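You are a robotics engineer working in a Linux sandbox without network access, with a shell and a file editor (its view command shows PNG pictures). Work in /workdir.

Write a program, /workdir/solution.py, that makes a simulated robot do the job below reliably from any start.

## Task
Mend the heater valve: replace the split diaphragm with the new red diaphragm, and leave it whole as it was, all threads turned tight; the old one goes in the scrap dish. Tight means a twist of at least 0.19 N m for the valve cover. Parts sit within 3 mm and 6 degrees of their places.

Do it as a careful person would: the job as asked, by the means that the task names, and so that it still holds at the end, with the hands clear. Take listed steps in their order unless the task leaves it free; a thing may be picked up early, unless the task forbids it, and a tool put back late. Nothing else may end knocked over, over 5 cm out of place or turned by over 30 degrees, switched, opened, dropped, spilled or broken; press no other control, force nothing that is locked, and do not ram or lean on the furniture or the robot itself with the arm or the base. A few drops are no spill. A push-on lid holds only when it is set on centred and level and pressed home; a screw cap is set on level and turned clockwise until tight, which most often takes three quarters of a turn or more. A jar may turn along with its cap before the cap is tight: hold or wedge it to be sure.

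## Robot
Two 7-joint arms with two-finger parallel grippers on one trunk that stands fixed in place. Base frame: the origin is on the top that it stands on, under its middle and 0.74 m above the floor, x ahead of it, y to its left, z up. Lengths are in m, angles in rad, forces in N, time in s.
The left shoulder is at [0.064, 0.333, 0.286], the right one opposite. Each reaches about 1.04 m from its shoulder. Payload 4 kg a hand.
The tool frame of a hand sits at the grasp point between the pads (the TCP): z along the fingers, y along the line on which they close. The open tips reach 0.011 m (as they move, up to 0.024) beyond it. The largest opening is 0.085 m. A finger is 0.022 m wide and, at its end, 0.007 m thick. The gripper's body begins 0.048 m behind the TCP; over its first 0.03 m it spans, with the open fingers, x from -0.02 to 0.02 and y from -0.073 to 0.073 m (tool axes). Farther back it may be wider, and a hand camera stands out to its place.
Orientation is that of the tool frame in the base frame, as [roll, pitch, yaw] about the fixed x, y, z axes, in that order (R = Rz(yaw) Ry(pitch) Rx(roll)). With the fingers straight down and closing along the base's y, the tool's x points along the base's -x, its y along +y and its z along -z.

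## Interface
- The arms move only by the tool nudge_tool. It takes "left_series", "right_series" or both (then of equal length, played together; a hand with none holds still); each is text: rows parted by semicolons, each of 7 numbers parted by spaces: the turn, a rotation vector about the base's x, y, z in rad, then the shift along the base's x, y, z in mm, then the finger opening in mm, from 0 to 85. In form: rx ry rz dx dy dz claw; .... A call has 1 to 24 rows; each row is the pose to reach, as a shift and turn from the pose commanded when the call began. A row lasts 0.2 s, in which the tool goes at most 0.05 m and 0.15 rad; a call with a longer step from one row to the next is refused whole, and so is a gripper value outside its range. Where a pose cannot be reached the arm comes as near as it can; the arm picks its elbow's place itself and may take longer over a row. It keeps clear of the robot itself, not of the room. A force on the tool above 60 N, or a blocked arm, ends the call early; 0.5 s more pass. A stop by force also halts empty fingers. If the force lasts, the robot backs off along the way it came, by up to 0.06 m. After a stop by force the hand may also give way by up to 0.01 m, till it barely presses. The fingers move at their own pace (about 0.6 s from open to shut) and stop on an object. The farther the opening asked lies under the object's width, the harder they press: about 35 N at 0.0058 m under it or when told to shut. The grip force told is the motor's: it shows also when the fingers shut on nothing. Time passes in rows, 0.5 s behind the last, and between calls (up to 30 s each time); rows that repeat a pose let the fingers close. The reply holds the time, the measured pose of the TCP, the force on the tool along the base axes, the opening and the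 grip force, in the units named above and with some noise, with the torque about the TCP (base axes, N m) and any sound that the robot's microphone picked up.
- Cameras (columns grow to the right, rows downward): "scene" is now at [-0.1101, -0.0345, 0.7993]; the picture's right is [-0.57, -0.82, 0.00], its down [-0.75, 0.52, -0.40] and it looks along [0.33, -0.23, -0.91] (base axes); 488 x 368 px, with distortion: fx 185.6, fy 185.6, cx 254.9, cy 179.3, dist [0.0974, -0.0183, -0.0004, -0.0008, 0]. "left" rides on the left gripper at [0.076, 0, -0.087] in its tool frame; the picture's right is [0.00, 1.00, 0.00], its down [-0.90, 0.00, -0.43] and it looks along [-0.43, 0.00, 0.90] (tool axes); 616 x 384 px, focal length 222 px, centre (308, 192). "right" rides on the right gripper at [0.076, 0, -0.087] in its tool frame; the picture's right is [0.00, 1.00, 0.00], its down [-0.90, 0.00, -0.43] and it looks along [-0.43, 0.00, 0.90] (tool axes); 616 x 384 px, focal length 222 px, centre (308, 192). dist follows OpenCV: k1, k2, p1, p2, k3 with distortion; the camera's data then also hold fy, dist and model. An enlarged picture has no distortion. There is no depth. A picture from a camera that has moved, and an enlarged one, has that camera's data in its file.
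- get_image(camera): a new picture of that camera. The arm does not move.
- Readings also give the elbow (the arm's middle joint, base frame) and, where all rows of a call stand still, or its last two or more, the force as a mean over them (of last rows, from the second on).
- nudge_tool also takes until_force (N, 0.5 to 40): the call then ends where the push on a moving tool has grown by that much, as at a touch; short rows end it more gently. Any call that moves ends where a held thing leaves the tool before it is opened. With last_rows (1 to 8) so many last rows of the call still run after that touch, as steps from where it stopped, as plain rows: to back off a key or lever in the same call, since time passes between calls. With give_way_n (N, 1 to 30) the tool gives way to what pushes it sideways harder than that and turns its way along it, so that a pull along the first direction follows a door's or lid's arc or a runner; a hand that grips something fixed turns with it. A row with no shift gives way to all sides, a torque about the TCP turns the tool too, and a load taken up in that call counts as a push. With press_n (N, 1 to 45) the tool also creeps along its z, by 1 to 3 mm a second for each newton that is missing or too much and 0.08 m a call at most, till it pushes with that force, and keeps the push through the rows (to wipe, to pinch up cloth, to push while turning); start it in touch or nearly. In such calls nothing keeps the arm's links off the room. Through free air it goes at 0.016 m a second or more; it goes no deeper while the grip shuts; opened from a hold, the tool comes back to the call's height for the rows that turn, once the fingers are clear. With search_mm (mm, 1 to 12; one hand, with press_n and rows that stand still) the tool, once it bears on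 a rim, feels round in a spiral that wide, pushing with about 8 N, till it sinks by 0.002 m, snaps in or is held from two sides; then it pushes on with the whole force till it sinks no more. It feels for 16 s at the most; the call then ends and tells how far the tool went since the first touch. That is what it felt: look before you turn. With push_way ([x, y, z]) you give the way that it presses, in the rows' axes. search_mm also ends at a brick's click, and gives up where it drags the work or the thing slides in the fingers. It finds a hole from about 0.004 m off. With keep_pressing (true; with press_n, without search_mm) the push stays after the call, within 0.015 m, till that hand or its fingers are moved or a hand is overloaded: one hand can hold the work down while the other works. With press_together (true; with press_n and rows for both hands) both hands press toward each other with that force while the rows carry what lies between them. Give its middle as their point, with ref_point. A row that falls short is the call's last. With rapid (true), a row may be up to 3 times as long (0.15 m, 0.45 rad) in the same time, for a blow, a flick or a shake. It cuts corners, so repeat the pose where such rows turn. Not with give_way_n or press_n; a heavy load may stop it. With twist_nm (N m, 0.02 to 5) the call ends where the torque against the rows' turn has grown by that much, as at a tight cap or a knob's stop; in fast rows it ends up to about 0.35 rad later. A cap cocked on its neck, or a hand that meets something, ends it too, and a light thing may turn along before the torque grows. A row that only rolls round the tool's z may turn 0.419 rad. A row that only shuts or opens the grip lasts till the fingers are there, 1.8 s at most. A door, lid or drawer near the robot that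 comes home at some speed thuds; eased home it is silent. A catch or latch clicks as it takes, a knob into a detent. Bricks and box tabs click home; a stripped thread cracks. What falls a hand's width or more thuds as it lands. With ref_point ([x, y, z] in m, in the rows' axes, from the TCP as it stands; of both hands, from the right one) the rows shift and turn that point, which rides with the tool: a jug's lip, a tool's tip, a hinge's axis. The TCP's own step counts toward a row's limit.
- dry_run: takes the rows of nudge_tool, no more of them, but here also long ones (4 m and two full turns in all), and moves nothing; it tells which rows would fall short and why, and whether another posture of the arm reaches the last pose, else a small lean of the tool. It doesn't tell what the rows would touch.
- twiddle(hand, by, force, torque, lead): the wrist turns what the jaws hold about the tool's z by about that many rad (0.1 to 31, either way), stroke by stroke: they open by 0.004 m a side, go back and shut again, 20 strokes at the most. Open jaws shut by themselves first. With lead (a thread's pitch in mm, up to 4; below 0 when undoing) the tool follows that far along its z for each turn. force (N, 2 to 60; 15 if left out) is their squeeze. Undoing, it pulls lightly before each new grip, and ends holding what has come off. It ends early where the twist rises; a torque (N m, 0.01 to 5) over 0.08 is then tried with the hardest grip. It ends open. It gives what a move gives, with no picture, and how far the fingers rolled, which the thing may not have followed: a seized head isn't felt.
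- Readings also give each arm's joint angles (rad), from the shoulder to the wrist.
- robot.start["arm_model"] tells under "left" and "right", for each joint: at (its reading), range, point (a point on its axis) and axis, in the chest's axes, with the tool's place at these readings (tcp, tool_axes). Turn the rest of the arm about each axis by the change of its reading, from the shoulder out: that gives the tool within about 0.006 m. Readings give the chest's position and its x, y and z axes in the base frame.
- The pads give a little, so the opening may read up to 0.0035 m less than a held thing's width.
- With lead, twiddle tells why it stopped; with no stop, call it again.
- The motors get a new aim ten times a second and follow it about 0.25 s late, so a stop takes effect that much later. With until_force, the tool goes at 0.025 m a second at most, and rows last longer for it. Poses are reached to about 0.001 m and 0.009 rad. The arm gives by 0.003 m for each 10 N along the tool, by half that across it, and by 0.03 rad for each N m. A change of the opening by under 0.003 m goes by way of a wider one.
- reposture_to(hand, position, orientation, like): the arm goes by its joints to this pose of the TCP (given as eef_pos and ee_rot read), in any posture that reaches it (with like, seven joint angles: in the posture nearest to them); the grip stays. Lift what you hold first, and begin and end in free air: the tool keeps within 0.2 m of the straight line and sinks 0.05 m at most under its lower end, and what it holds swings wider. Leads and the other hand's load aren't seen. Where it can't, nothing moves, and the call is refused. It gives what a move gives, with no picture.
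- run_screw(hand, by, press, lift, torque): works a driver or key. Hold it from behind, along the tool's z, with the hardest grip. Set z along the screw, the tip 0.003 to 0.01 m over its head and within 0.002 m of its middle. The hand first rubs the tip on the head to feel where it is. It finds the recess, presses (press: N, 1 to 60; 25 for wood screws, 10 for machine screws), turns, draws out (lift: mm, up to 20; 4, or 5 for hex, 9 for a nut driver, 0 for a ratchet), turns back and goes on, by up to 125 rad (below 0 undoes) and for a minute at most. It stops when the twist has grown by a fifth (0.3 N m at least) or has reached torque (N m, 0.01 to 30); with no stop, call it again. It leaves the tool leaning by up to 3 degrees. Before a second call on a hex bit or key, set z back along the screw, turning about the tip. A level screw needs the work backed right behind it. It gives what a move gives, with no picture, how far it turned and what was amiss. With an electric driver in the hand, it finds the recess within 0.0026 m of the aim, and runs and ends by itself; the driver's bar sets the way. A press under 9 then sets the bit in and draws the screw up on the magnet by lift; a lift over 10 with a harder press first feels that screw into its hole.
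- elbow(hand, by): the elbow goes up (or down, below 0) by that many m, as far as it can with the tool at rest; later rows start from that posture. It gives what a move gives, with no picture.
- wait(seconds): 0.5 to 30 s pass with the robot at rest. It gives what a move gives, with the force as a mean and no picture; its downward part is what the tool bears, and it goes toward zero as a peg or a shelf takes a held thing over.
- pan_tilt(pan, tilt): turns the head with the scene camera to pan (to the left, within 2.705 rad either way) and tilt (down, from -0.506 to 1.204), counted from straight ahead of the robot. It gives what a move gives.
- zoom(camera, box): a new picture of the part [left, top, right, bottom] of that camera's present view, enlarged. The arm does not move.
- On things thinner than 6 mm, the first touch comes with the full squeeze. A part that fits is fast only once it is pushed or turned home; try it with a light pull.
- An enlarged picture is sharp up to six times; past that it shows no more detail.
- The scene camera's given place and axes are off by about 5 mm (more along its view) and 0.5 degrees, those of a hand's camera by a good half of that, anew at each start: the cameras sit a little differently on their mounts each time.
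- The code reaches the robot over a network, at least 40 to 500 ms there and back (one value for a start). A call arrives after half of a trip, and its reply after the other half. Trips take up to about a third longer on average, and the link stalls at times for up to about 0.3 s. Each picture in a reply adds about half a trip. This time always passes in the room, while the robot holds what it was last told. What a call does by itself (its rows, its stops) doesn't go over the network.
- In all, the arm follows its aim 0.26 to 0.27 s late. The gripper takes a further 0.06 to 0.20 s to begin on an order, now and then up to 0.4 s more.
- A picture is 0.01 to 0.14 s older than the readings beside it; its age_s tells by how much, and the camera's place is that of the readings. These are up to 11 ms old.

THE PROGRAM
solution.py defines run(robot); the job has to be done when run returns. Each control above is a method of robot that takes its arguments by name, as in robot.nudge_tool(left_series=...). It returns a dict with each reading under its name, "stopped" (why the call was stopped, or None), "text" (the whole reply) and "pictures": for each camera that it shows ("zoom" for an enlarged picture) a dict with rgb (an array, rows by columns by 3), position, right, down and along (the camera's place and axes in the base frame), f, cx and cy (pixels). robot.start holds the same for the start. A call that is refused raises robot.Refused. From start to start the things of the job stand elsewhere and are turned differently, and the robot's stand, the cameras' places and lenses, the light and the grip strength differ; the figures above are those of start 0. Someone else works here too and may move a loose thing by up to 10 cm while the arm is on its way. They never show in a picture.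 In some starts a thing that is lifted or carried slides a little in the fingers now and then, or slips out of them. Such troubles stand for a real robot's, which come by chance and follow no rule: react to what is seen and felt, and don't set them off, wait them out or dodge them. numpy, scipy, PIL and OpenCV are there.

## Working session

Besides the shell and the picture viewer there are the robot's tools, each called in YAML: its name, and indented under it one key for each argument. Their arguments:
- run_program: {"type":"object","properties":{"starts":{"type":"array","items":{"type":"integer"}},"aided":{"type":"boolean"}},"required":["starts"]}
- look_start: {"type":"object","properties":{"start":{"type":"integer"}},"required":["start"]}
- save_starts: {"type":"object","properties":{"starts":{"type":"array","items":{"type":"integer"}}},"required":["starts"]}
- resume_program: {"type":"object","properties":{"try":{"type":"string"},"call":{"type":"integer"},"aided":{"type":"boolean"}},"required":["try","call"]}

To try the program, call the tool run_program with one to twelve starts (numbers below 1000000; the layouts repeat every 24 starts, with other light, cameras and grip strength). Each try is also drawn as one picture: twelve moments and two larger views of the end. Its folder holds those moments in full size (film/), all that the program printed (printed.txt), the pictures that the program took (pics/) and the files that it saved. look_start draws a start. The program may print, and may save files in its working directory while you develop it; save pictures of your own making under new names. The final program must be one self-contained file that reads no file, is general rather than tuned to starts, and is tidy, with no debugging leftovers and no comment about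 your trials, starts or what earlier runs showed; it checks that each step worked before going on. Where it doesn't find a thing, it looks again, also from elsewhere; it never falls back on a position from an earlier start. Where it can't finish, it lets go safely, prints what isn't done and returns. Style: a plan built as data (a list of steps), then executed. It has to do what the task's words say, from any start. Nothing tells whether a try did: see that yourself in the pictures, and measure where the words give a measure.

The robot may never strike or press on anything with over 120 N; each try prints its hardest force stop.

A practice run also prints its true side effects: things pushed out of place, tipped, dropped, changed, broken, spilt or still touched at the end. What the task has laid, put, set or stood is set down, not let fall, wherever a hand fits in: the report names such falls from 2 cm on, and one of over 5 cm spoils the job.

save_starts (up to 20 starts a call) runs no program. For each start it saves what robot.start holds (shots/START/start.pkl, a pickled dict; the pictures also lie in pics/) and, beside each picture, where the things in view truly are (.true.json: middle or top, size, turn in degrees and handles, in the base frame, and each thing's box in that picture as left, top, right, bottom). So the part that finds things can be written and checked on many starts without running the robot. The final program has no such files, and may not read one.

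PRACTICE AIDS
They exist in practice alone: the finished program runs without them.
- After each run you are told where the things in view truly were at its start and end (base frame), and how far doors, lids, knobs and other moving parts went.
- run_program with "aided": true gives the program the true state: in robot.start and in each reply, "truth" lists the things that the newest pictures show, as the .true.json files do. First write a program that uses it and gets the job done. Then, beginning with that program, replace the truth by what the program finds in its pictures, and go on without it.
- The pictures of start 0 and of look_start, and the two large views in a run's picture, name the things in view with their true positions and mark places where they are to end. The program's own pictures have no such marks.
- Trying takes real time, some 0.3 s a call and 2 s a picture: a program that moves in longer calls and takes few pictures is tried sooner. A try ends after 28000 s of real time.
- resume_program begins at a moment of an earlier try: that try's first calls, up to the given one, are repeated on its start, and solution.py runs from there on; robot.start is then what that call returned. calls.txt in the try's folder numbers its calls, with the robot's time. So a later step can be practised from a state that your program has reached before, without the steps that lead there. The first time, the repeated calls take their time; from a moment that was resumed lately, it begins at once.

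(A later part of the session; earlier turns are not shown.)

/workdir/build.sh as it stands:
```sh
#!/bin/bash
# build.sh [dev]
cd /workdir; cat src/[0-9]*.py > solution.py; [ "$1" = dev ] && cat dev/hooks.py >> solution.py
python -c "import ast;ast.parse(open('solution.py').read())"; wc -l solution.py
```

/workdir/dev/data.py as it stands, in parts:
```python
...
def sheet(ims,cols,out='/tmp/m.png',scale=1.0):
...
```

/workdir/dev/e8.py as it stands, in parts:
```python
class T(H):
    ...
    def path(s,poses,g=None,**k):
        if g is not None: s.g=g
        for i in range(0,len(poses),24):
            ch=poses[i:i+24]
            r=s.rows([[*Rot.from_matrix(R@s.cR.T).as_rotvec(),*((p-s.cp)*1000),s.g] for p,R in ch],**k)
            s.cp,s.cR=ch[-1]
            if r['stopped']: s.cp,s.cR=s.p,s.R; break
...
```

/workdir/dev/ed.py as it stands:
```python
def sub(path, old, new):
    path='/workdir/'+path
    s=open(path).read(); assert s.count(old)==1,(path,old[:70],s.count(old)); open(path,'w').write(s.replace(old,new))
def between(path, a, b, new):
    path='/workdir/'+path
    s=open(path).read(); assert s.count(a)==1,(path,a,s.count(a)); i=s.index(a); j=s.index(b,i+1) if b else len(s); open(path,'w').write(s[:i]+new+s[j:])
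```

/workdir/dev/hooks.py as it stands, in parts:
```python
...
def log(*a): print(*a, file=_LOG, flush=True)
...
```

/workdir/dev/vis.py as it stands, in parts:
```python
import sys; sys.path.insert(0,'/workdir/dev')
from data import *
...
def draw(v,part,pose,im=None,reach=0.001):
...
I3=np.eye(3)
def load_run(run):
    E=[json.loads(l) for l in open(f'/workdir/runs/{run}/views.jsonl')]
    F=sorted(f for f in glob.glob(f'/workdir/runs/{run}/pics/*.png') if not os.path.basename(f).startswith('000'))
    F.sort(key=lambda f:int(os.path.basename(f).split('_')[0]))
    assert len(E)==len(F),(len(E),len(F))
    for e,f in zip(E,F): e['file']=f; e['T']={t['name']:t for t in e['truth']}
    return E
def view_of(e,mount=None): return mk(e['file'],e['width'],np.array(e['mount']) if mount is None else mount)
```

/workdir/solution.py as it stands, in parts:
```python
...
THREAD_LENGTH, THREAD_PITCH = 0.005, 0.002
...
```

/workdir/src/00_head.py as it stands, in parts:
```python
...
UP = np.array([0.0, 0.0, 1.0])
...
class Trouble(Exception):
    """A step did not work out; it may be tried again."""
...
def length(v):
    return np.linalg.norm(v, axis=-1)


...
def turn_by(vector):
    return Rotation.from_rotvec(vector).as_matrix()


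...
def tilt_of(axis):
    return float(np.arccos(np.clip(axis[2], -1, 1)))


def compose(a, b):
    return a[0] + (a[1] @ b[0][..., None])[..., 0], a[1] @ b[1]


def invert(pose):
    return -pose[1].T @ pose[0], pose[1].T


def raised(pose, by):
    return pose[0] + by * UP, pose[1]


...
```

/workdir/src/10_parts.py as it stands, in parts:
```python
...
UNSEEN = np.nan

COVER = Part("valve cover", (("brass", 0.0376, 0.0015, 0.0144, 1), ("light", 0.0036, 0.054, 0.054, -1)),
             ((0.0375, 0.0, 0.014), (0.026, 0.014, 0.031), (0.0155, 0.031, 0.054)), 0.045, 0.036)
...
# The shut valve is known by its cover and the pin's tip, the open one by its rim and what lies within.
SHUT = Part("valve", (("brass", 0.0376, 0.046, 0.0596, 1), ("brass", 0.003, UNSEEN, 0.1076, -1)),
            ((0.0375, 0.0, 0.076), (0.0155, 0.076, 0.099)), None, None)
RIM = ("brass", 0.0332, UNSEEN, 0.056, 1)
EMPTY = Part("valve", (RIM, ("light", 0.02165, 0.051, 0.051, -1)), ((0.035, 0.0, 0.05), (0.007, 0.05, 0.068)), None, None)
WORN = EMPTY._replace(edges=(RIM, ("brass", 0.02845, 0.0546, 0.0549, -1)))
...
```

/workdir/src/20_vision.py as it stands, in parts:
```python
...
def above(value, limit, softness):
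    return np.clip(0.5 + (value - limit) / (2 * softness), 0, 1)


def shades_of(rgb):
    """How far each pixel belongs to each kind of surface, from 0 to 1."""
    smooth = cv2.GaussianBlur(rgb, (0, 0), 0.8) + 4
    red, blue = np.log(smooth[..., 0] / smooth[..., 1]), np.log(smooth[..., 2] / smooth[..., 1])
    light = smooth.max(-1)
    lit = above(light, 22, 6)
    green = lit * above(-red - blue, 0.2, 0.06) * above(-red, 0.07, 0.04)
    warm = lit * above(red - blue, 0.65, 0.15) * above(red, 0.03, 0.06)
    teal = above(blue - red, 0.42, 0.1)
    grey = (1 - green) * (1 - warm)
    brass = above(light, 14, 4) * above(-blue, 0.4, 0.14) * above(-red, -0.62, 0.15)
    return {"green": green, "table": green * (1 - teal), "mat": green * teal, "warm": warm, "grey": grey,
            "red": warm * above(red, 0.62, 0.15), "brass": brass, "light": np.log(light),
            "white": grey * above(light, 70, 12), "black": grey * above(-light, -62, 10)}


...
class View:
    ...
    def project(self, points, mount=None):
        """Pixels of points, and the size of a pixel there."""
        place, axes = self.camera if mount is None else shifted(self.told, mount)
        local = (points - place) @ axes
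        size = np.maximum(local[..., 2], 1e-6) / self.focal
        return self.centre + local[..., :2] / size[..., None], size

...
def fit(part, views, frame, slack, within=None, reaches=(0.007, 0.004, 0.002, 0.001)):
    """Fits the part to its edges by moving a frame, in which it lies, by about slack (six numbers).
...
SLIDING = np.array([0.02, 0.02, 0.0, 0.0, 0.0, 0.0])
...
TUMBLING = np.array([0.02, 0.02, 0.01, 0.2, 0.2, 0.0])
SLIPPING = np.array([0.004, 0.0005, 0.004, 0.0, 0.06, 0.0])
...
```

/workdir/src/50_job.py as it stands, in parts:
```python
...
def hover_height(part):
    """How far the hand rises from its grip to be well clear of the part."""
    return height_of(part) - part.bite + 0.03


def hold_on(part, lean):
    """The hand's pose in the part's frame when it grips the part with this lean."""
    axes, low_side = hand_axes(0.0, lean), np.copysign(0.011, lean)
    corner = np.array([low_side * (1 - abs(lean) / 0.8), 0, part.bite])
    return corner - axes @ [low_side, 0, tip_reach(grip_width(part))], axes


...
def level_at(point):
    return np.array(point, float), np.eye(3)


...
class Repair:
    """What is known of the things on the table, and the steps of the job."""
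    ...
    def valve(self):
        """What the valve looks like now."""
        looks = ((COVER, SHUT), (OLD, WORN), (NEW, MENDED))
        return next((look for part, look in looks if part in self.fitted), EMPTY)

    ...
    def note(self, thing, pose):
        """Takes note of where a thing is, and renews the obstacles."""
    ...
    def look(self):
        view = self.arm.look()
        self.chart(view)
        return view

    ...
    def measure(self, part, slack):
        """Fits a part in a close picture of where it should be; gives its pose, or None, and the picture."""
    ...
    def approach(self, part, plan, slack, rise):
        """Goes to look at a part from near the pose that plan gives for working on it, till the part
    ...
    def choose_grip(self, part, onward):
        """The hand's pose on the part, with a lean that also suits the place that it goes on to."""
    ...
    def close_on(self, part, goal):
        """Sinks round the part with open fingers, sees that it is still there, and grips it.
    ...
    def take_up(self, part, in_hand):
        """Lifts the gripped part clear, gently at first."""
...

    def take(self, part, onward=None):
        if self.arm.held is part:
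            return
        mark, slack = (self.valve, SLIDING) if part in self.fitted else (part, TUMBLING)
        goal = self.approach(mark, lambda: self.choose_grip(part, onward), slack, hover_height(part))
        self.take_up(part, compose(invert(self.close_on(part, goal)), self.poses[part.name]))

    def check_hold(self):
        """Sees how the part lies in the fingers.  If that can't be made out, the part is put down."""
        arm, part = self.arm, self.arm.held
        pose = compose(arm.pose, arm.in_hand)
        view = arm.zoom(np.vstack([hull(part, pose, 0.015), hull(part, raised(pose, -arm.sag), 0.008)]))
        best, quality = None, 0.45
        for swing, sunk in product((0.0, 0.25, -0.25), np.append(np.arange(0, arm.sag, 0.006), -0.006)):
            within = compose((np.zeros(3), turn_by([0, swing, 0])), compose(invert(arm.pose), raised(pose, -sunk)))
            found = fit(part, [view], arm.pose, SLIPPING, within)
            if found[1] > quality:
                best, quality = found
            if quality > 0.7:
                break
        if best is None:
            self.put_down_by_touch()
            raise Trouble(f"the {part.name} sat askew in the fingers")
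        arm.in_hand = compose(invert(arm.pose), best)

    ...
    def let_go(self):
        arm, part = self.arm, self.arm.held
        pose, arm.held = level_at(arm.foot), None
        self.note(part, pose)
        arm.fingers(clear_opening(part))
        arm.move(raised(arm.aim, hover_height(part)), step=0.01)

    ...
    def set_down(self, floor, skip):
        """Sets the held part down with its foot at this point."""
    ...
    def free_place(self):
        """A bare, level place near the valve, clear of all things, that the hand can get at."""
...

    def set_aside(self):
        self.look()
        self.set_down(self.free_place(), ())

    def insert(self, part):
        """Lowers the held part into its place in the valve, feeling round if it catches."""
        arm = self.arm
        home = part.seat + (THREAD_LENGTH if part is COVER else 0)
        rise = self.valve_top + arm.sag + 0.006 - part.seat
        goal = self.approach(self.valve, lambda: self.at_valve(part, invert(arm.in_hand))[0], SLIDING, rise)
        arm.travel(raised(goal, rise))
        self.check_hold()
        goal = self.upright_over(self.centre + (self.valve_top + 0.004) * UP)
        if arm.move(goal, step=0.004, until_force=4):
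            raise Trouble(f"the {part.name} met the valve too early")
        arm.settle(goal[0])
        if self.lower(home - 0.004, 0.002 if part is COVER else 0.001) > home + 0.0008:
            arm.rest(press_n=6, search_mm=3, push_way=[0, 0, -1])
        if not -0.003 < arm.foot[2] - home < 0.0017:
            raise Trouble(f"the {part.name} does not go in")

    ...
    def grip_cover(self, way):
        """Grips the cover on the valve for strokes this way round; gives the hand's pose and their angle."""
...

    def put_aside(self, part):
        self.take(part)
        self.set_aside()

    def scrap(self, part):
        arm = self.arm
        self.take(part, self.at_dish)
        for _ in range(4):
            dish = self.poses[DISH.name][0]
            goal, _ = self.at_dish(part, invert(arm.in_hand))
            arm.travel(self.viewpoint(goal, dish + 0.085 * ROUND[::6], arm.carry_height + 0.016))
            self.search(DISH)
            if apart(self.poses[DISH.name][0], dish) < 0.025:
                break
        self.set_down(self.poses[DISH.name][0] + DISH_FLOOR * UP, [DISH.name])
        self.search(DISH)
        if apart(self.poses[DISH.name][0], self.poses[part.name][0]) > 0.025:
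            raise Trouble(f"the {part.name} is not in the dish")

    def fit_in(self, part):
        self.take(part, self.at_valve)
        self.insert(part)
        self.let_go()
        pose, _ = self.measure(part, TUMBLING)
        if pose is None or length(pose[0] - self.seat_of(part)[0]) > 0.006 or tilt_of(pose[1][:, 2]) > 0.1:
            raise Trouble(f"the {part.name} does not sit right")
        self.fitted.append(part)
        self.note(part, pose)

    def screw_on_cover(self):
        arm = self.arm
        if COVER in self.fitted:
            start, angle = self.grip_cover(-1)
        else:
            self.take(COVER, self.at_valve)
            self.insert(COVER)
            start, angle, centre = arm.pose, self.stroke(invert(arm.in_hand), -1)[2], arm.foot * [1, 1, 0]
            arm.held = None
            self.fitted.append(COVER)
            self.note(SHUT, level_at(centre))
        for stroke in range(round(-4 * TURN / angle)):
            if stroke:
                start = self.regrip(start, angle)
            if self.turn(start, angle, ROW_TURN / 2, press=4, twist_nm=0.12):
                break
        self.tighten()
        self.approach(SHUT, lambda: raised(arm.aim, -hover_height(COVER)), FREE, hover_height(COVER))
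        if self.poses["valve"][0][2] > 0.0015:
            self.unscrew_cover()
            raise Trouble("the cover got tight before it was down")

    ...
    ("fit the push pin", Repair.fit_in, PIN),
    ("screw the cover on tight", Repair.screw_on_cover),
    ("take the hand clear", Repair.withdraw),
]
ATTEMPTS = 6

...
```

View /tmp/m.png

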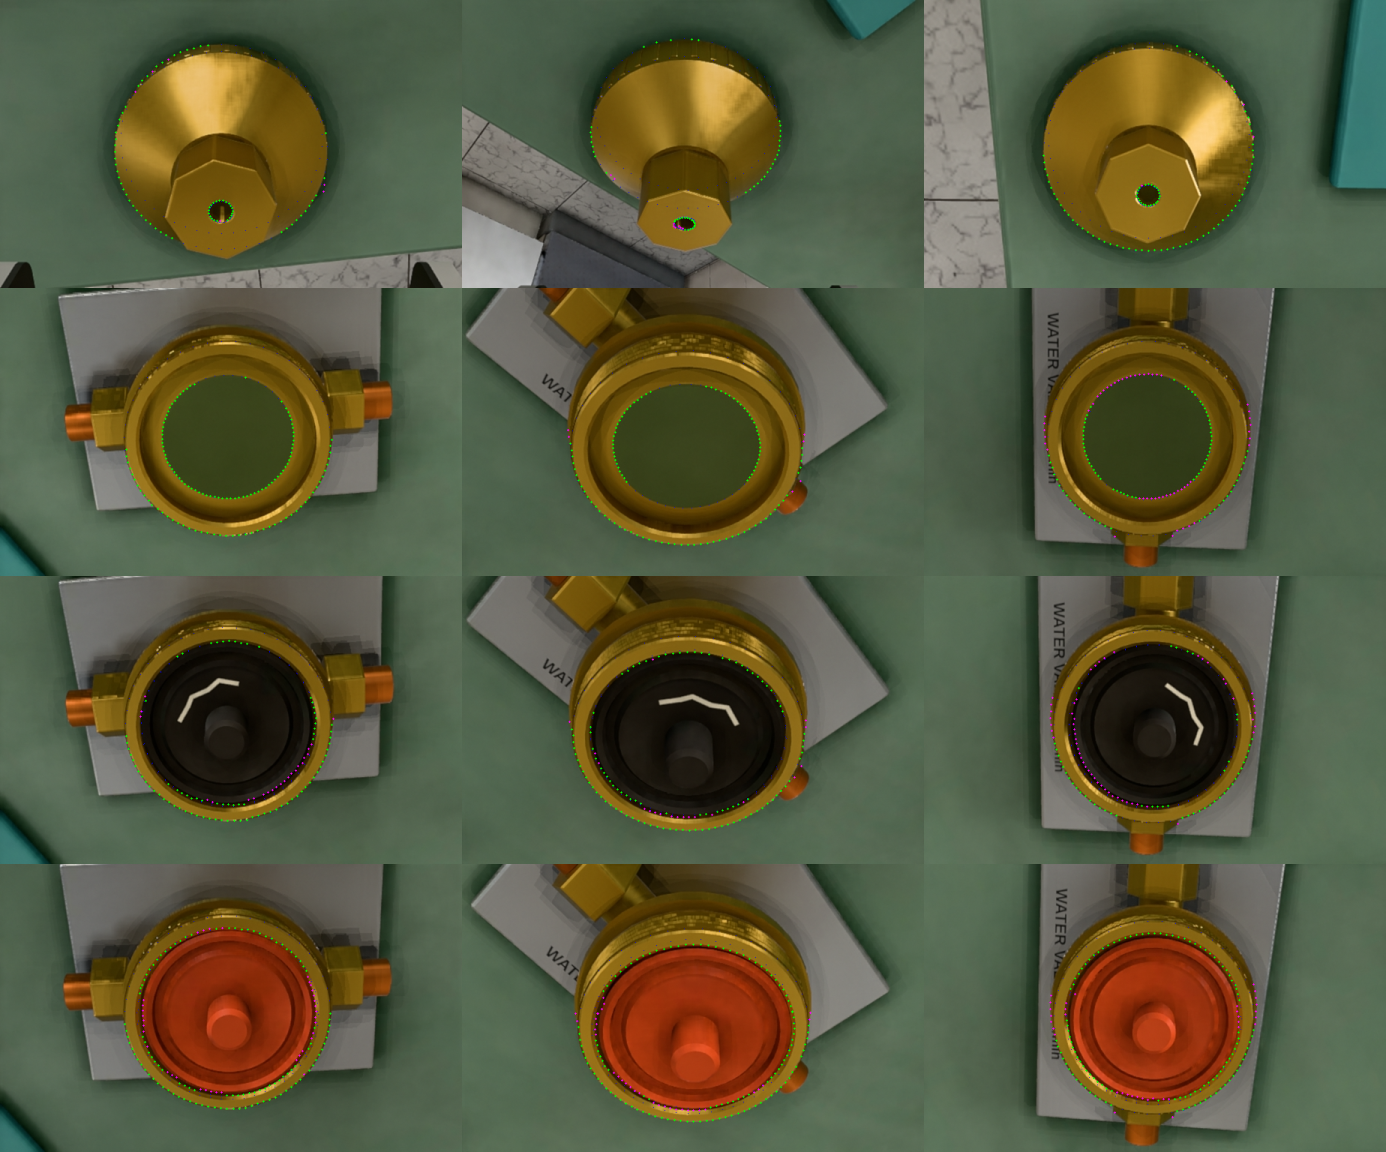

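```bash
cd /workdir && cat > /tmp/e.py <<'E'
import sys; sys.path.insert(0,'/workdir/dev')
from ed import *
sub('src/10_parts.py','("light", 0.02165, 0.051, 0.051, -1)','("brass", 0.02165, 0.051, 0.051, -1)')
sub('src/10_parts.py','(("brass", 0.0376, 0.0015, 0.0144, 1), ("light", 0.0036, 0.054, 0.054, -1))','(("yellow", 0.0378, 0.0012, 0.0141, 1), ("light", 0.0035, 0.0545, 0.0545, -1))')
sub('src/10_parts.py','(("brass", 0.0376, 0.046, 0.0596, 1), ("brass", 0.003, UNSEEN, 0.1076, -1))','(("yellow", 0.0378, 0.046, 0.0594, 1), ("yellow", 0.003, UNSEEN, 0.1076, -1))')
sub('src/20_vision.py','''    brass = above(light, 14, 4) * above(-blue, 0.4, 0.14) * above(-red, -0.62, 0.15)
''','''    reddish = above(red, 0.62, 0.15)
''')
sub('src/20_vision.py','''"red": warm * above(red, 0.62, 0.15), "brass": brass, "light": np.log(light),''','''"red": warm * reddish, "brass": warm * (1 - reddish), "light": np.log(light),
            "yellow": above(light, 14, 4) * above(-blue, 0.42, 0.14) * (1 - reddish),''')
E
python /tmp/e.py; cd dev; cat t_find.py t_cal.py; cat > t_h.py <<'E'
from vis import *
# all in-hand and table views of the cover against truth
ims=[]
for run in ('015_start36','016_start37','016_start38','017_start37','017_start38','017_start39'):
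    try: E=load_run(run)
    except Exception as x: print(run,x); continue
    for e in E:
        T=e['T'].get('valve cover')
        if 'zoom' not in e['file'] or not T or T['tilt']>25: continue
        v=view_of(e); c=np.array(T['centre'])-0.027*UP
        px=v.project(c+0.014*UP)[0]
        if not(100<px[0]<516 and 60<px[1]<330) or 'valve cover' in e['fitted']: continue
        if e['held']=='valve cover' and e.get('in_hand'):
            tool=[np.array(x) for x in e['tool']]; ih=[np.array(x) for x in e['in_hand']]; pose=compose(tool,ih); best=(None,0)
            for swing,sunk in product((0,0.25,-0.25),(0,0.006,0.012,-0.006)):
                r=fit(COVER,[v],tool,SLIPPING,compose((np.zeros(3),turn_by([0,swing,0])),compose(invert(tool),raised(pose,-sunk))))
                if r[1]>best[1]: best=r
                if best[1]>0.7: break
            p,q=best; k='hand'
        elif not e['held']: p,q=fit(COVER,[v],(c+[0.002,-0.002,0],I3),TUMBLING); k='free'
        else: continue
        print(run,e['n'],k,f'q{q:.2f} tilt {np.degrees(tilt_of(p[1][:,2])):.1f} T{T["tilt"]} err',((p[0]+0.027*p[1][:,2]-T['centre'])*1e3).round(1))
        if q<0.75: ims.append(draw(v,COVER,p))
if ims: sheet(ims[:12],3,scale=0.75)
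E
python t_h.py
```

```text
from vis import *
import time
ims=[]
for s in (24,25,26,27,28,29,30,31,32,33,34,35):
    T=layout(s)
    vs=[mk(f) for f in sorted(glob.glob(f'/workdir/runs/013_start{s}/pics/*t.png'))][:6]
    t=time.time(); L=find_leaflet(vs); t=time.time()-t
    out=f'{s} n{len(vs)} {t:.1f}s '
    if L is not None:
        l=T['heater valve leaflet']; R=turn_by(UP*np.radians(l['yaw'])); o=np.array(l['centre'])*[1,1,0]-R[:,1]*0.0965
        out+=f"leaf {((L[0]-o)@R*1000).round(0)[:2]} {np.degrees(turn_of(L[1]@R.T)[2]):.1f}"
    for v in vs: v.screens.update(leaflet_screens(L))
    t=time.time()
    for nm,c in(('heater valve',spot_part(vs,SHUT,[0])),('red diaphragm',spot_part(vs,NEW,[0.006])),('scrap dish',spot_dish(vs))):
        c=sorted(c,key=lambda x:-x[0])[:2]; tr=np.array(T[nm]['centre']) if nm in T else np.zeros(3)
        out+=' | '+' '.join(f'{a:.2f}{((p-tr)[:2]*1000).round(0)}' for a,p in c)
    print(out,f'{time.time()-t:.1f}s')
    if s<26: ims+=[masked(v) for v in vs[:3]]
ims+=[masked(mk('/workdir/runs/010_start12/pics/'+n+'.png',w)) for n,w in(('129_zoom',0.014),('148_zoom',0.006),('121_zoom',0.035))]
sheet(ims,3)
from vis import *
import time
ims=[]
for s in (24,25,27,28,30,31,32,33,35):
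    V=np.array(layout(s)['heater valve']['centre'])*[1,1,0]
    vs=[mk(f) for f in sorted(glob.glob(f'/workdir/runs/013_start{s}/pics/*zoom.png'))]
    t=time.time(); m,pose,e=calibrate(vs,(V+[0.002,-0.002,0],I3)); t=time.time()-t
    for v in vs: v.mount=m
    print(s,(m*1000).round(1),((pose[0]-V)*1000).round(2),round(e*1000,3),[round(agreement(VALVE,v,pose),2) for v in vs],round(t,2),[((fit(VALVE,[v],pose,FREE)[0][0]-pose[0])*1000).round(2) for v in vs])
    if s<28: ims+=[draw(v,VALVE,pose) for v in vs]
sheet(ims,3)
015_start36 77 hand q1.00 tilt 0.3 T0 err [-0.3 -0.9 -0.9]
015_start36 93 free q0.80 tilt 0.2 T0 err [ 0.3 -0.8 -0.1]
015_start36 95 free q0.66 tilt 0.2 T0 err [ 0.2 -0.4  0.1]
015_start36 97 free q0.82 tilt 0.2 T0 err [ 0.5 -0.6 -0.1]
015_start36 99 free q0.63 tilt 0.1 T0 err [ 0.2 -0.7  0.2]
015_start36 101 free q0.69 tilt 0.2 T0 err [-0.  -1.   0.1]
015_start36 305 free q0.82 tilt 0.2 T0 err [ 0.2 -0.9 -0.2]
015_start36 308 free q0.73 tilt 0.3 T0 err [ 0.3 -0.6 -0.4]
015_start36 312 hand q0.99 tilt 0.4 T0 err [-0.2 -0.1 -0.5]
015_start36 316 hand q0.82 tilt 0.1 T0 err [-0.4 -0.8 -1.1]
015_start36 326 hand q0.69 tilt 0.1 T0 err [-0.5 -0.4 -0.4]
015_start36 328 hand q0.81 tilt 0.1 T0 err [ 0.1 -0.8 -0.3]
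015_start36 338 hand q0.74 tilt 0.1 T0 err [-0.5 -0.7 -0.3]
015_start36 340 hand q0.82 tilt 0.4 T1 err [-0.3 -0.6 -1.4]
015_start36 346 hand q0.75 tilt 0.2 T0 err [-0.4 -0.1 -0.1]
015_start36 348 hand q0.82 tilt 0.3 T1 err [-0.8 -0.8 -1.1]
015_start36 352 hand q0.71 tilt 0.2 T0 err [-0.9 -0.8 -0.9]
016_start37 105 hand q1.00 tilt 0.1 T0 err [ 0.2 -0.8 -1.3]
017_start37 71 hand q0.99 tilt 0.5 T1 err [ 0.  -0.5 -1. ]
017_start37 181 free q0.94 tilt 0.3 T0 err [ 0.3 -0.3 -0.3]
017_start37 183 free q0.97 tilt 0.3 T0 err [ 0.  -0.4 -0.1]
017_start37 186 free q0.98 tilt 0.4 T0 err [ 0.1 -0.4 -0.8]
017_start37 195 hand q0.77 tilt 1.1 T1 err [-0.4 -0.4 -1.5]
017_start37 205 free q0.70 tilt 5.7 T0 err [ 1.8  0.8 -0.6]
017_start37 207 free q0.78 tilt 0.5 T0 err [ 0.7 -0.2 -0.3]
017_start37 210 free q0.79 tilt 0.6 T0 err [ 0.9 -0.  -0.5]
017_start37 218 free q0.80 tilt 0.4 T0 err [ 0.6 -0.1 -0.1]
017_start37 221 free q0.79 tilt 0.5 T0 err [ 0.6  0.  -0.4]
017_start37 229 free q0.80 tilt 0.4 T0 err [ 0.6 -0.2 -0.1]
017_start37 232 free q0.78 tilt 0.5 T0 err [ 0.9 -0.2 -0.4]
017_start37 240 hand q0.91 tilt 1.6 T2 err [ 0.3  0.1 -0.9]
017_start38 65 hand q1.00 tilt 0.6 T0 err [ 0.6 -1.4 -1.1]
017_start38 72 hand q1.00 tilt 8.8 T9 err [ 0.1 -0.8 -0.9]
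017_start38 78 hand q0.94 tilt 13.7 T14 err [ 0.1 -2.  -1. ]
017_start38 84 hand q0.99 tilt 14.2 T14 err [-0.5 -0.7 -1. ]
017_start38 89 hand q0.94 tilt 13.9 T14 err [ 0.2 -1.7 -1.1]
017_start38 94 hand q1.00 tilt 11.4 T11 err [-0.2 -0.8 -1.3]
017_start39 64 hand q0.97 tilt 0.7 T0 err [-1.  -0.9 -1.1]
017_start39 70 hand q0.87 tilt 7.3 T7 err [-1.2 -1.2 -0.8]
017_start39 75 hand q1.00 tilt 12.4 T12 err [-1.1 -0.8 -0.8]
017_start39 80 hand q1.00 tilt 14.4 T14 err [-1.3 -0.6 -0.7]
017_start39 85 hand q0.99 tilt 16.0 T16 err [-1.5 -0.  -0.6]
017_start39 90 hand q0.89 tilt 15.3 T15 err [-1.6 -1.2 -1.5]
```

```bash
cd /workdir && cat > /tmp/e.py <<'E'
import sys; sys.path.insert(0,'/workdir/dev')
from ed import *
J='src/50_job.py'
sub(J,'''def hold_on(part, lean):''','''def rest_height(part):
    """The height at which the part's foot comes to rest when it is set into the valve."""
    return part.seat + (THREAD_LENGTH if part is COVER else 0)


def hold_on(part, lean):''')
sub(J,'home = part.seat + (THREAD_LENGTH if part is COVER else 0)','home = rest_height(part)')
between(J,'    def take(self, part, onward=None):','    def check_hold','''    def find_grip(self, part, onward):
        """Measures the part where it lies, and gives the hand's pose for gripping it."""
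        mark, slack = (self.valve, SLIDING) if part in self.fitted else (part, TUMBLING)
        return self.approach(mark, lambda: self.choose_grip(part, onward), slack, hover_height(part))

    def take(self, part, goal):
        self.take_up(part, compose(invert(self.close_on(part, goal)), self.poses[part.name]))

''')
between(J,'    def put_aside(self, part):','        for _ in range(4):\n            dish','''    def put_aside(self, part):
        if not self.arm.held:
            self.take(part, self.find_grip(part, None))
        self.look()
        self.set_down(self.free_place(), ())

    def scrap(self, part):
        arm = self.arm
        if not arm.held:
            self.take(part, self.find_grip(part, self.at_dish))
''')
between(J,'    def set_aside(self):','    def insert','')
between(J,'    def fit_in(self, part):','        for stroke in range(round(-4','''    def sits_right(self, part):
        point, axes = self.poses[part.name]
        return length(point - self.centre - rest_height(part) * UP) < 0.004 and tilt_of(axes[:, 2]) < 0.1

    def fit_in(self, part):
        if not self.arm.held:
            goal = self.find_grip(part, self.at_valve)
            if not self.sits_right(part):
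                self.take(part, goal)
        if self.arm.held:
            self.insert(part)
            self.let_go()
            pose, _ = self.measure(part, TUMBLING)
            if pose is not None:
                self.note(part, pose)
            if pose is None or not self.sits_right(part):
                raise Trouble(f"the {part.name} does not sit right")
        self.fitted.append(part)
        self.note(self.valve, level_at(self.centre + (rest_height(part) - part.seat) * UP))

    def screw_on_cover(self):
        arm = self.arm
        if COVER not in self.fitted:
            self.fit_in(COVER)
        start, angle = self.grip_cover(-1)
''')
sub(J,'''    ("screw the cover on tight", Repair.screw_on_cover),''','''    ("set the cover on", Repair.fit_in, COVER),
    ("screw the cover tight", Repair.screw_on_cover),''')
sub(J,'ATTEMPTS = 6','ATTEMPTS = 8')
E
python /tmp/e.py; ./build.sh dev
```

```text
1462 solution.py
```

run_program:
  starts: [48,49,50,51,52,53,54,55,56,57,58,59]
  aided: true

```text
start 48: the program ran to its end; ended at 540 s after 265 calls; force stops 0; side effects: none; picture: runs/018_start48/film.png
truly, at the start (base frame, m): heater valve middle [0.231, -0.298, 0.028], turned 57.0 degrees; red diaphragm middle [0.108, -0.552, 0.017], turned 81.0 degrees; valve cover middle [0.231, -0.298, 0.072], turned 57.0 degrees; scrap top [0.125, -0.09, 0.004], turned 90.0 degrees
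truly, at the end (base frame, m): heater valve middle [0.234, -0.3, 0.028], turned 53.0 degrees; push pin middle [0.234, -0.3, 0.081], turned 74.0 degrees; valve cover middle [0.234, -0.3, 0.072], turned 127.0 degrees; split diaphragm middle [0.125, -0.093, 0.013], turned 79.0 degrees; scrap top [0.125, -0.092, 0.004], turned 90.0 degrees; scrap dish middle [0.125, -0.092, 0.01], turned 90.0 degrees; repair mat middle [0.11, -0.534, 0.004], turned 103.0 degrees; heater valve leaflet middle [-0.117, -0.359, 0.133], turned 91.0 degrees
lay the split diaphragm in the scrap dish: the split diaphragm slipped out of the fingers
lay the split diaphragm in the scrap dish: the split diaphragm slipped out of the fingers
fit the red diaphragm: the red diaphragm is not between the fingers
The valve is mended.

start 49: the program ran to its end; ended at 505 s after 241 calls; force stops 0; side effects: none; picture: runs/018_start49/film.png
truly, at the start (base frame, m): heater valve middle [0.354, -0.272, 0.028], turned -43.0 degrees; red diaphragm middle [0.159, -0.088, 0.017], turned -103.0 degrees; push pin middle [0.354, -0.272, 0.081], turned -43.0 degrees; valve cover middle [0.354, -0.272, 0.072], turned -43.0 degrees; scrap top [0.412, -0.454, 0.004], turned -37.0 degrees; heater valve leaflet middle [0.487, -0.122, 0.133], turned -47.0 degrees; scrap dish middle [0.412, -0.454, 0.01], turned -37.0 degrees
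truly, at the end (base frame, m): heater valve middle [0.351, -0.272, 0.028], turned -45.0 degrees; red diaphragm middle [0.35, -0.272, 0.059], turned -139.0 degrees; push pin middle [0.35, -0.272, 0.081], turned -52.0 degrees; valve cover middle [0.351, -0.272, 0.072], turned 15.0 degrees; split diaphragm middle [0.425, -0.437, 0.013], turned -73.0 degrees; scrap top [0.412, -0.454, 0.004], turned -37.0 degrees; heater valve leaflet middle [0.487, -0.122, 0.133], turned -47.0 degrees; scrap dish middle [0.412, -0.454, 0.01], turned -37.0 degrees; repair mat middle [0.114, -0.141, 0.004], turned -46.0 degrees
look over the table: the arm did not get there (None)
fit the red diaphragm: the red diaphragm does not sit right
set the cover on: the arm did not get there (None)
screw the cover tight: the arm did not get there (None)
The valve is mended.

start 50: the program ran to its end; ended at 457 s after 216 calls; force stops 0; side effects: none; picture: runs/018_start50/film.png
truly, at the start (base frame, m): heater valve middle [0.263, -0.206, 0.028], turned -38.0 degrees; red diaphragm middle [0.077, -0.153, 0.017], turned -125.0 degrees; valve cover middle [0.263, -0.206, 0.072], turned -38.0 degrees; scrap top [0.462, -0.15, 0.004], turned -3.0 degrees; heater valve leaflet middle [0.338, 0.103, 0.133], turned -7.0 degrees; scrap dish middle [0.462, -0.15, 0.01], turned -3.0 degrees
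truly, at the end (base frame, m): heater valve middle [0.262, -0.205, 0.028], turned -35.0 degrees; red diaphragm middle [0.261, -0.205, 0.059], turned -177.0 degrees; push pin middle [0.262, -0.205, 0.081], turned -35.0 degrees; valve cover middle [0.262, -0.205, 0.072], turned -139.0 degrees; split diaphragm middle [0.465, -0.151, 0.013], turned -43.0 degrees; scrap top [0.462, -0.15, 0.004], turned -3.0 degrees; heater valve leaflet middle [0.338, 0.103, 0.133], turned -7.0 degrees; scrap dish middle [0.462, -0.15, 0.01], turned -3.0 degrees; repair mat middle [0.06, -0.15, 0.004], turned -1.0 degrees
The valve is mended.

start 51: the program ran to its end; ended at 519 s after 233 calls; force stops 0; side effects: none; picture: runs/018_start51/film.png
truly, at the start (base frame, m): heater valve middle [0.459, -0.014, 0.028], turned 96.0 degrees; red diaphragm middle [0.45, -0.198, 0.017], turned -121.0 degrees; push pin middle [0.459, -0.014, 0.081], turned 96.0 degrees; valve cover middle [0.459, -0.014, 0.072], turned 96.0 degrees; scrap top [0.438, 0.169, 0.004], turned 85.0 degrees; scrap dish middle [0.438, 0.169, 0.01], turned 85.0 degrees; repair mat middle [0.404, -0.237, 0.004], turned 87.0 degrees; heater valve leaflet middle [0.179, -0.01, 0.133], turned 92.0 degrees
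truly, at the end (base frame, m): heater valve middle [0.46, -0.014, 0.028], turned 97.0 degrees; red diaphragm middle [0.459, -0.015, 0.059], turned -97.0 degrees; push pin middle [0.459, -0.015, 0.081], turned 105.0 degrees; valve cover middle [0.46, -0.014, 0.072], turned 1.0 degrees; split diaphragm middle [0.418, 0.17, 0.013], turned 113.0 degrees; scrap top [0.438, 0.169, 0.004], turned 85.0 degrees; scrap dish middle [0.438, 0.169, 0.01], turned 85.0 degrees; heater valve leaflet middle [0.179, -0.01, 0.133], turned 92.0 degrees; repair mat middle [0.405, -0.238, 0.004], turned 87.0 degrees
fit the red diaphragm: the red diaphragm does not sit right
set the cover on: the arm did not get there (None)
The valve is mended.

start 52: the program ran to its end; ended at 527 s after 238 calls; force stops 0; side effects: none; picture: runs/018_start52/film.png
truly, at the start (base frame, m): heater valve middle [0.183, 0.26, 0.028], turned -172.0 degrees; red diaphragm middle [0.277, 0.514, 0.017], turned -70.0 degrees; valve cover middle [0.183, 0.26, 0.072], turned -172.0 degrees; scrap top [0.066, 0.116, 0.004], turned -135.0 degrees; heater valve leaflet middle [0.323, 0.081, 0.133], turned -133.0 degrees; repair mat middle [0.3, 0.501, 0.004], turned -104.0 degrees; scrap dish middle [0.066, 0.116, 0.01], turned -135.0 degrees
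truly, at the end (base frame, m): heater valve middle [0.197, 0.256, 0.028], turned -172.0 degrees; push pin middle [0.197, 0.257, 0.081], turned -173.0 degrees; valve cover middle [0.197, 0.256, 0.072], turned -87.0 degrees; split diaphragm middle [0.065, 0.116, 0.013], turned -164.0 degrees; scrap top [0.066, 0.116, 0.004], turned -135.0 degrees; heater valve leaflet middle [0.323, 0.081, 0.133], turned -133.0 degrees; scrap dish middle [0.066, 0.116, 0.01], turned -135.0 degrees; repair mat middle [0.3, 0.501, 0.004], turned -104.0 degrees
fit the red diaphragm: the red diaphragm does not sit right
set the cover on: the valve cover does not sit right
The valve is mended.

start 53: the program ran to its end; ended at 530 s after 248 calls; force stops 0; side effects: none; picture: runs/018_start53/film.png
truly, at the start (base frame, m): heater valve middle [0.298, 0.168, 0.028], turned 154.0 degrees; red diaphragm middle [0.467, 0.214, 0.017], turned -131.0 degrees; push pin middle [0.298, 0.168, 0.081], turned 154.0 degrees; valve cover middle [0.298, 0.168, 0.072], turned 154.0 degrees; scrap top [0.13, 0.159, 0.004], turned 170.0 degrees; heater valve leaflet middle [0.364, -0.104, 0.133], turned 161.0 degrees; repair mat middle [0.548, 0.234, 0.004], turned 177.0 degrees; scrap dish middle [0.13, 0.159, 0.01], turned 170.0 degrees
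truly, at the end (base frame, m): heater valve middle [0.298, 0.168, 0.028], turned 155.0 degrees; push pin middle [0.298, 0.168, 0.081], turned 163.0 degrees; valve cover middle [0.298, 0.168, 0.072], turned 175.0 degrees; split diaphragm middle [0.124, 0.162, 0.013], turned 95.0 degrees; scrap top [0.13, 0.159, 0.004], turned 170.0 degrees; scrap dish middle [0.13, 0.159, 0.01], turned 170.0 degrees; heater valve leaflet middle [0.364, -0.104, 0.133], turned 161.0 degrees; repair mat middle [0.548, 0.234, 0.004], turned 177.0 degrees
screw the cover tight: the cover does not get tight
The valve is mended.

start 54: the program ran to its end; ended at 515 s after 230 calls; force stops 0; side effects: none; picture: runs/018_start54/film.png
truly, at the start (base frame, m): heater valve middle [0.268, 0.286, 0.028], turned -134.0 degrees; red diaphragm middle [0.192, 0.424, 0.017], turned -80.0 degrees; push pin middle [0.268, 0.286, 0.081], turned -134.0 degrees; valve cover middle [0.268, 0.286, 0.072], turned -134.0 degrees; scrap top [0.203, 0.078, 0.004], turned -84.0 degrees; heater valve leaflet middle [0.455, 0.28, 0.133], turned -90.0 degrees; scrap dish middle [0.203, 0.078, 0.01], turned -84.0 degrees; repair mat middle [0.202, 0.511, 0.004], turned -82.0 degrees
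truly, at the end (base frame, m): heater valve middle [0.268, 0.285, 0.028], turned -134.0 degrees; red diaphragm middle [0.268, 0.285, 0.059], turned -109.0 degrees; push pin middle [0.268, 0.285, 0.081], turned 166.0 degrees; valve cover middle [0.268, 0.285, 0.072], turned -8.0 degrees; split diaphragm middle [0.206, 0.061, 0.013], turned -178.0 degrees; scrap top [0.203, 0.078, 0.004], turned -84.0 degrees; heater valve leaflet middle [0.455, 0.28, 0.133], turned -90.0 degrees; scrap dish middle [0.203, 0.078, 0.01], turned -84.0 degrees; repair mat middle [0.202, 0.511, 0.004], turned -82.0 degrees
screw the cover tight: the cover does not get tight
The valve is mended.

start 55: the program ran to its end; ended at 454 s after 221 calls; force stops 0; side effects: none; picture: runs/018_start55/film.png
truly, at the start (base frame, m): heater valve middle [0.338, -0.289, 0.028], turned -31.0 degrees; red diaphragm middle [0.251, -0.198, 0.015], turned 76.0 degrees; push pin middle [0.338, -0.289, 0.081], turned -31.0 degrees; valve cover middle [0.338, -0.289, 0.072], turned -31.0 degrees; scrap top [0.408, -0.471, 0.004], turned -42.0 degrees; heater valve leaflet middle [0.423, -0.078, 0.133], turned -51.0 degrees; scrap dish middle [0.408, -0.471, 0.01], turned -42.0 degrees
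truly, at the end (base frame, m): heater valve middle [0.338, -0.288, 0.028], turned -31.0 degrees; red diaphragm middle [0.338, -0.289, 0.059], turned 55.0 degrees; push pin middle [0.338, -0.289, 0.081], turned -32.0 degrees; valve cover middle [0.338, -0.288, 0.072], turned -179.0 degrees; split diaphragm middle [0.419, -0.454, 0.013], turned -62.0 degrees; heater valve leaflet middle [0.423, -0.078, 0.133], turned -51.0 degrees; scrap dish middle [0.409, -0.472, 0.01], turned -42.0 degrees; repair mat middle [0.131, -0.166, 0.004], turned -45.0 degrees
The valve is mended.

start 56: the program ran to its end; ended at 590 s after 231 calls; force stops 0; side effects: none; picture: runs/018_start56/film.png
truly, at the start (base frame, m): heater valve middle [0.279, 0.282, 0.028], turned -90.0 degrees; red diaphragm middle [0.165, 0.333, 0.009], turned 32.0 degrees; push pin middle [0.279, 0.282, 0.081], turned -90.0 degrees; valve cover middle [0.279, 0.282, 0.072], turned -90.0 degrees; scrap top [0.125, 0.087, 0.004], turned -87.0 degrees; heater valve leaflet middle [0.446, 0.206, 0.133], turned -91.0 degrees; scrap dish middle [0.125, 0.087, 0.01], turned -87.0 degrees; repair mat middle [0.188, 0.507, 0.004], turned -99.0 degrees
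truly, at the end (base frame, m): heater valve middle [0.276, 0.285, 0.028], turned -91.0 degrees; red diaphragm middle [0.277, 0.285, 0.059], turned 63.0 degrees; push pin middle [0.277, 0.285, 0.081], turned -84.0 degrees; valve cover middle [0.276, 0.285, 0.072], turned 59.0 degrees; split diaphragm middle [0.121, 0.085, 0.013], turned -164.0 degrees; scrap top [0.125, 0.087, 0.004], turned -87.0 degrees; heater valve leaflet middle [0.446, 0.206, 0.133], turned -91.0 degrees; repair mat middle [0.188, 0.507, 0.004], turned -99.0 degrees; scrap dish middle [0.125, 0.087, 0.01], turned -87.0 degrees
lay the split diaphragm in the scrap dish: the split diaphragm met something before the place where it was to stand
fit the red diaphragm: the red diaphragm does not sit right
The valve is mended.

start 57: the program ran to its end; ended at 280 s after 162 calls; force stops 0; side effects: none; picture: runs/018_start57/film.png
truly, at the start (base frame, m): heater valve middle [0.326, -0.252, 0.028], turned 5.0 degrees; red diaphragm middle [0.153, -0.219, 0.017], turned -8.0 degrees; push pin middle [0.326, -0.252, 0.081], turned 5.0 degrees; valve cover middle [0.326, -0.252, 0.072], turned 5.0 degrees; scrap top [0.414, -0.449, 0.004], turned -45.0 degrees; scrap dish middle [0.414, -0.449, 0.01], turned -45.0 degrees; heater valve leaflet middle [0.479, -0.132, 0.133], turned -46.0 degrees
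truly, at the end (base frame, m): heater valve middle [0.33, -0.246, 0.028], turned 1.0 degrees; red diaphragm middle [0.153, -0.219, 0.017], turned -8.0 degrees; push pin middle [0.33, -0.245, 0.081], turned 1.0 degrees; valve cover middle [0.33, -0.246, 0.077], turned -165.0 degrees; scrap top [0.414, -0.449, 0.004], turned -45.0 degrees; heater valve leaflet middle [0.479, -0.132, 0.133], turned -46.0 degrees; repair mat middle [0.144, -0.146, 0.004], turned -37.0 degrees; scrap dish middle [0.414, -0.449, 0.01], turned -45.0 degrees
unscrew the cover: the valve cover slipped out of the fingers
put the cover aside: the valve cover slipped out of the fingers
put the cover aside: the valve cover does not come away
put the cover aside: the valve cover does not come away
put the cover aside: the valve cover does not come away
put the cover aside: the valve cover does not come away
put the cover aside: the valve cover does not come away
put the cover aside: the valve cover does not come away
put the cover aside: the valve cover does not come away
Not done: put the cover aside; put the push pin aside; lay the split diaphragm in the scrap dish; fit the red diaphragm; fit the push pin; set the cover on; screw the cover tight; take the hand clear

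start 58: the program ran to its end; ended at 524 s after 223 calls; force stops 0; side effects: none; picture: runs/018_start58/film.png
truly, at the start (base frame, m): heater valve middle [0.286, 0.266, 0.028], turned -173.0 degrees; red diaphragm middle [0.247, 0.064, 0.009], turned -65.0 degrees; push pin middle [0.286, 0.266, 0.081], turned -173.0 degrees; valve cover middle [0.286, 0.266, 0.072], turned -173.0 degrees; scrap top [0.131, 0.139, 0.004], turned 171.0 degrees; heater valve leaflet middle [0.323, -0.098, 0.133], turned 177.0 degrees; repair mat middle [0.575, 0.171, 0.004], turned 151.0 degrees; scrap dish middle [0.131, 0.139, 0.01], turned 171.0 degrees
truly, at the end (base frame, m): heater valve middle [0.286, 0.265, 0.028], turned -172.0 degrees; red diaphragm middle [0.286, 0.265, 0.059], turned -20.0 degrees; push pin middle [0.286, 0.265, 0.081], turned 180.0 degrees; valve cover middle [0.286, 0.265, 0.072], turned 30.0 degrees; split diaphragm middle [0.129, 0.137, 0.013], turned 121.0 degrees; scrap top [0.131, 0.139, 0.004], turned 171.0 degrees; heater valve leaflet middle [0.323, -0.098, 0.133], turned 177.0 degrees; scrap dish middle [0.131, 0.139, 0.01], turned 171.0 degrees; repair mat middle [0.575, 0.171, 0.004], turned 151.0 degrees
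The valve is mended.

start 59: the program ran to its end; ended at 528 s after 228 calls; force stops 0; side effects: none; picture: runs/018_start59/film.png
truly, at the start (base frame, m): heater valve middle [0.229, 0.304, 0.028], turned -88.0 degrees; red diaphragm middle [0.235, 0.481, 0.017], turned 39.0 degrees; push pin middle [0.229, 0.304, 0.081], turned -88.0 degrees; valve cover middle [0.229, 0.304, 0.072], turned -88.0 degrees; scrap top [0.13, 0.079, 0.004], turned -96.0 degrees; heater valve leaflet middle [0.431, 0.277, 0.133], turned -84.0 degrees; scrap dish middle [0.13, 0.079, 0.01], turned -96.0 degrees; repair mat middle [0.175, 0.49, 0.004], turned -90.0 degrees
truly, at the end (base frame, m): heater valve middle [0.23, 0.304, 0.028], turned -90.0 degrees; push pin middle [0.23, 0.304, 0.081], turned -141.0 degrees; valve cover middle [0.23, 0.304, 0.072], turned 67.0 degrees; split diaphragm middle [0.129, 0.066, 0.013], turned -118.0 degrees; scrap top [0.13, 0.079, 0.004], turned -96.0 degrees; heater valve leaflet middle [0.431, 0.277, 0.133], turned -84.0 degrees; repair mat middle [0.175, 0.49, 0.004], turned -90.0 degrees; scrap dish middle [0.13, 0.079, 0.01], turned -96.0 degrees
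fit the red diaphragm: the red diaphragm does not sit right
The valve is mended.
```

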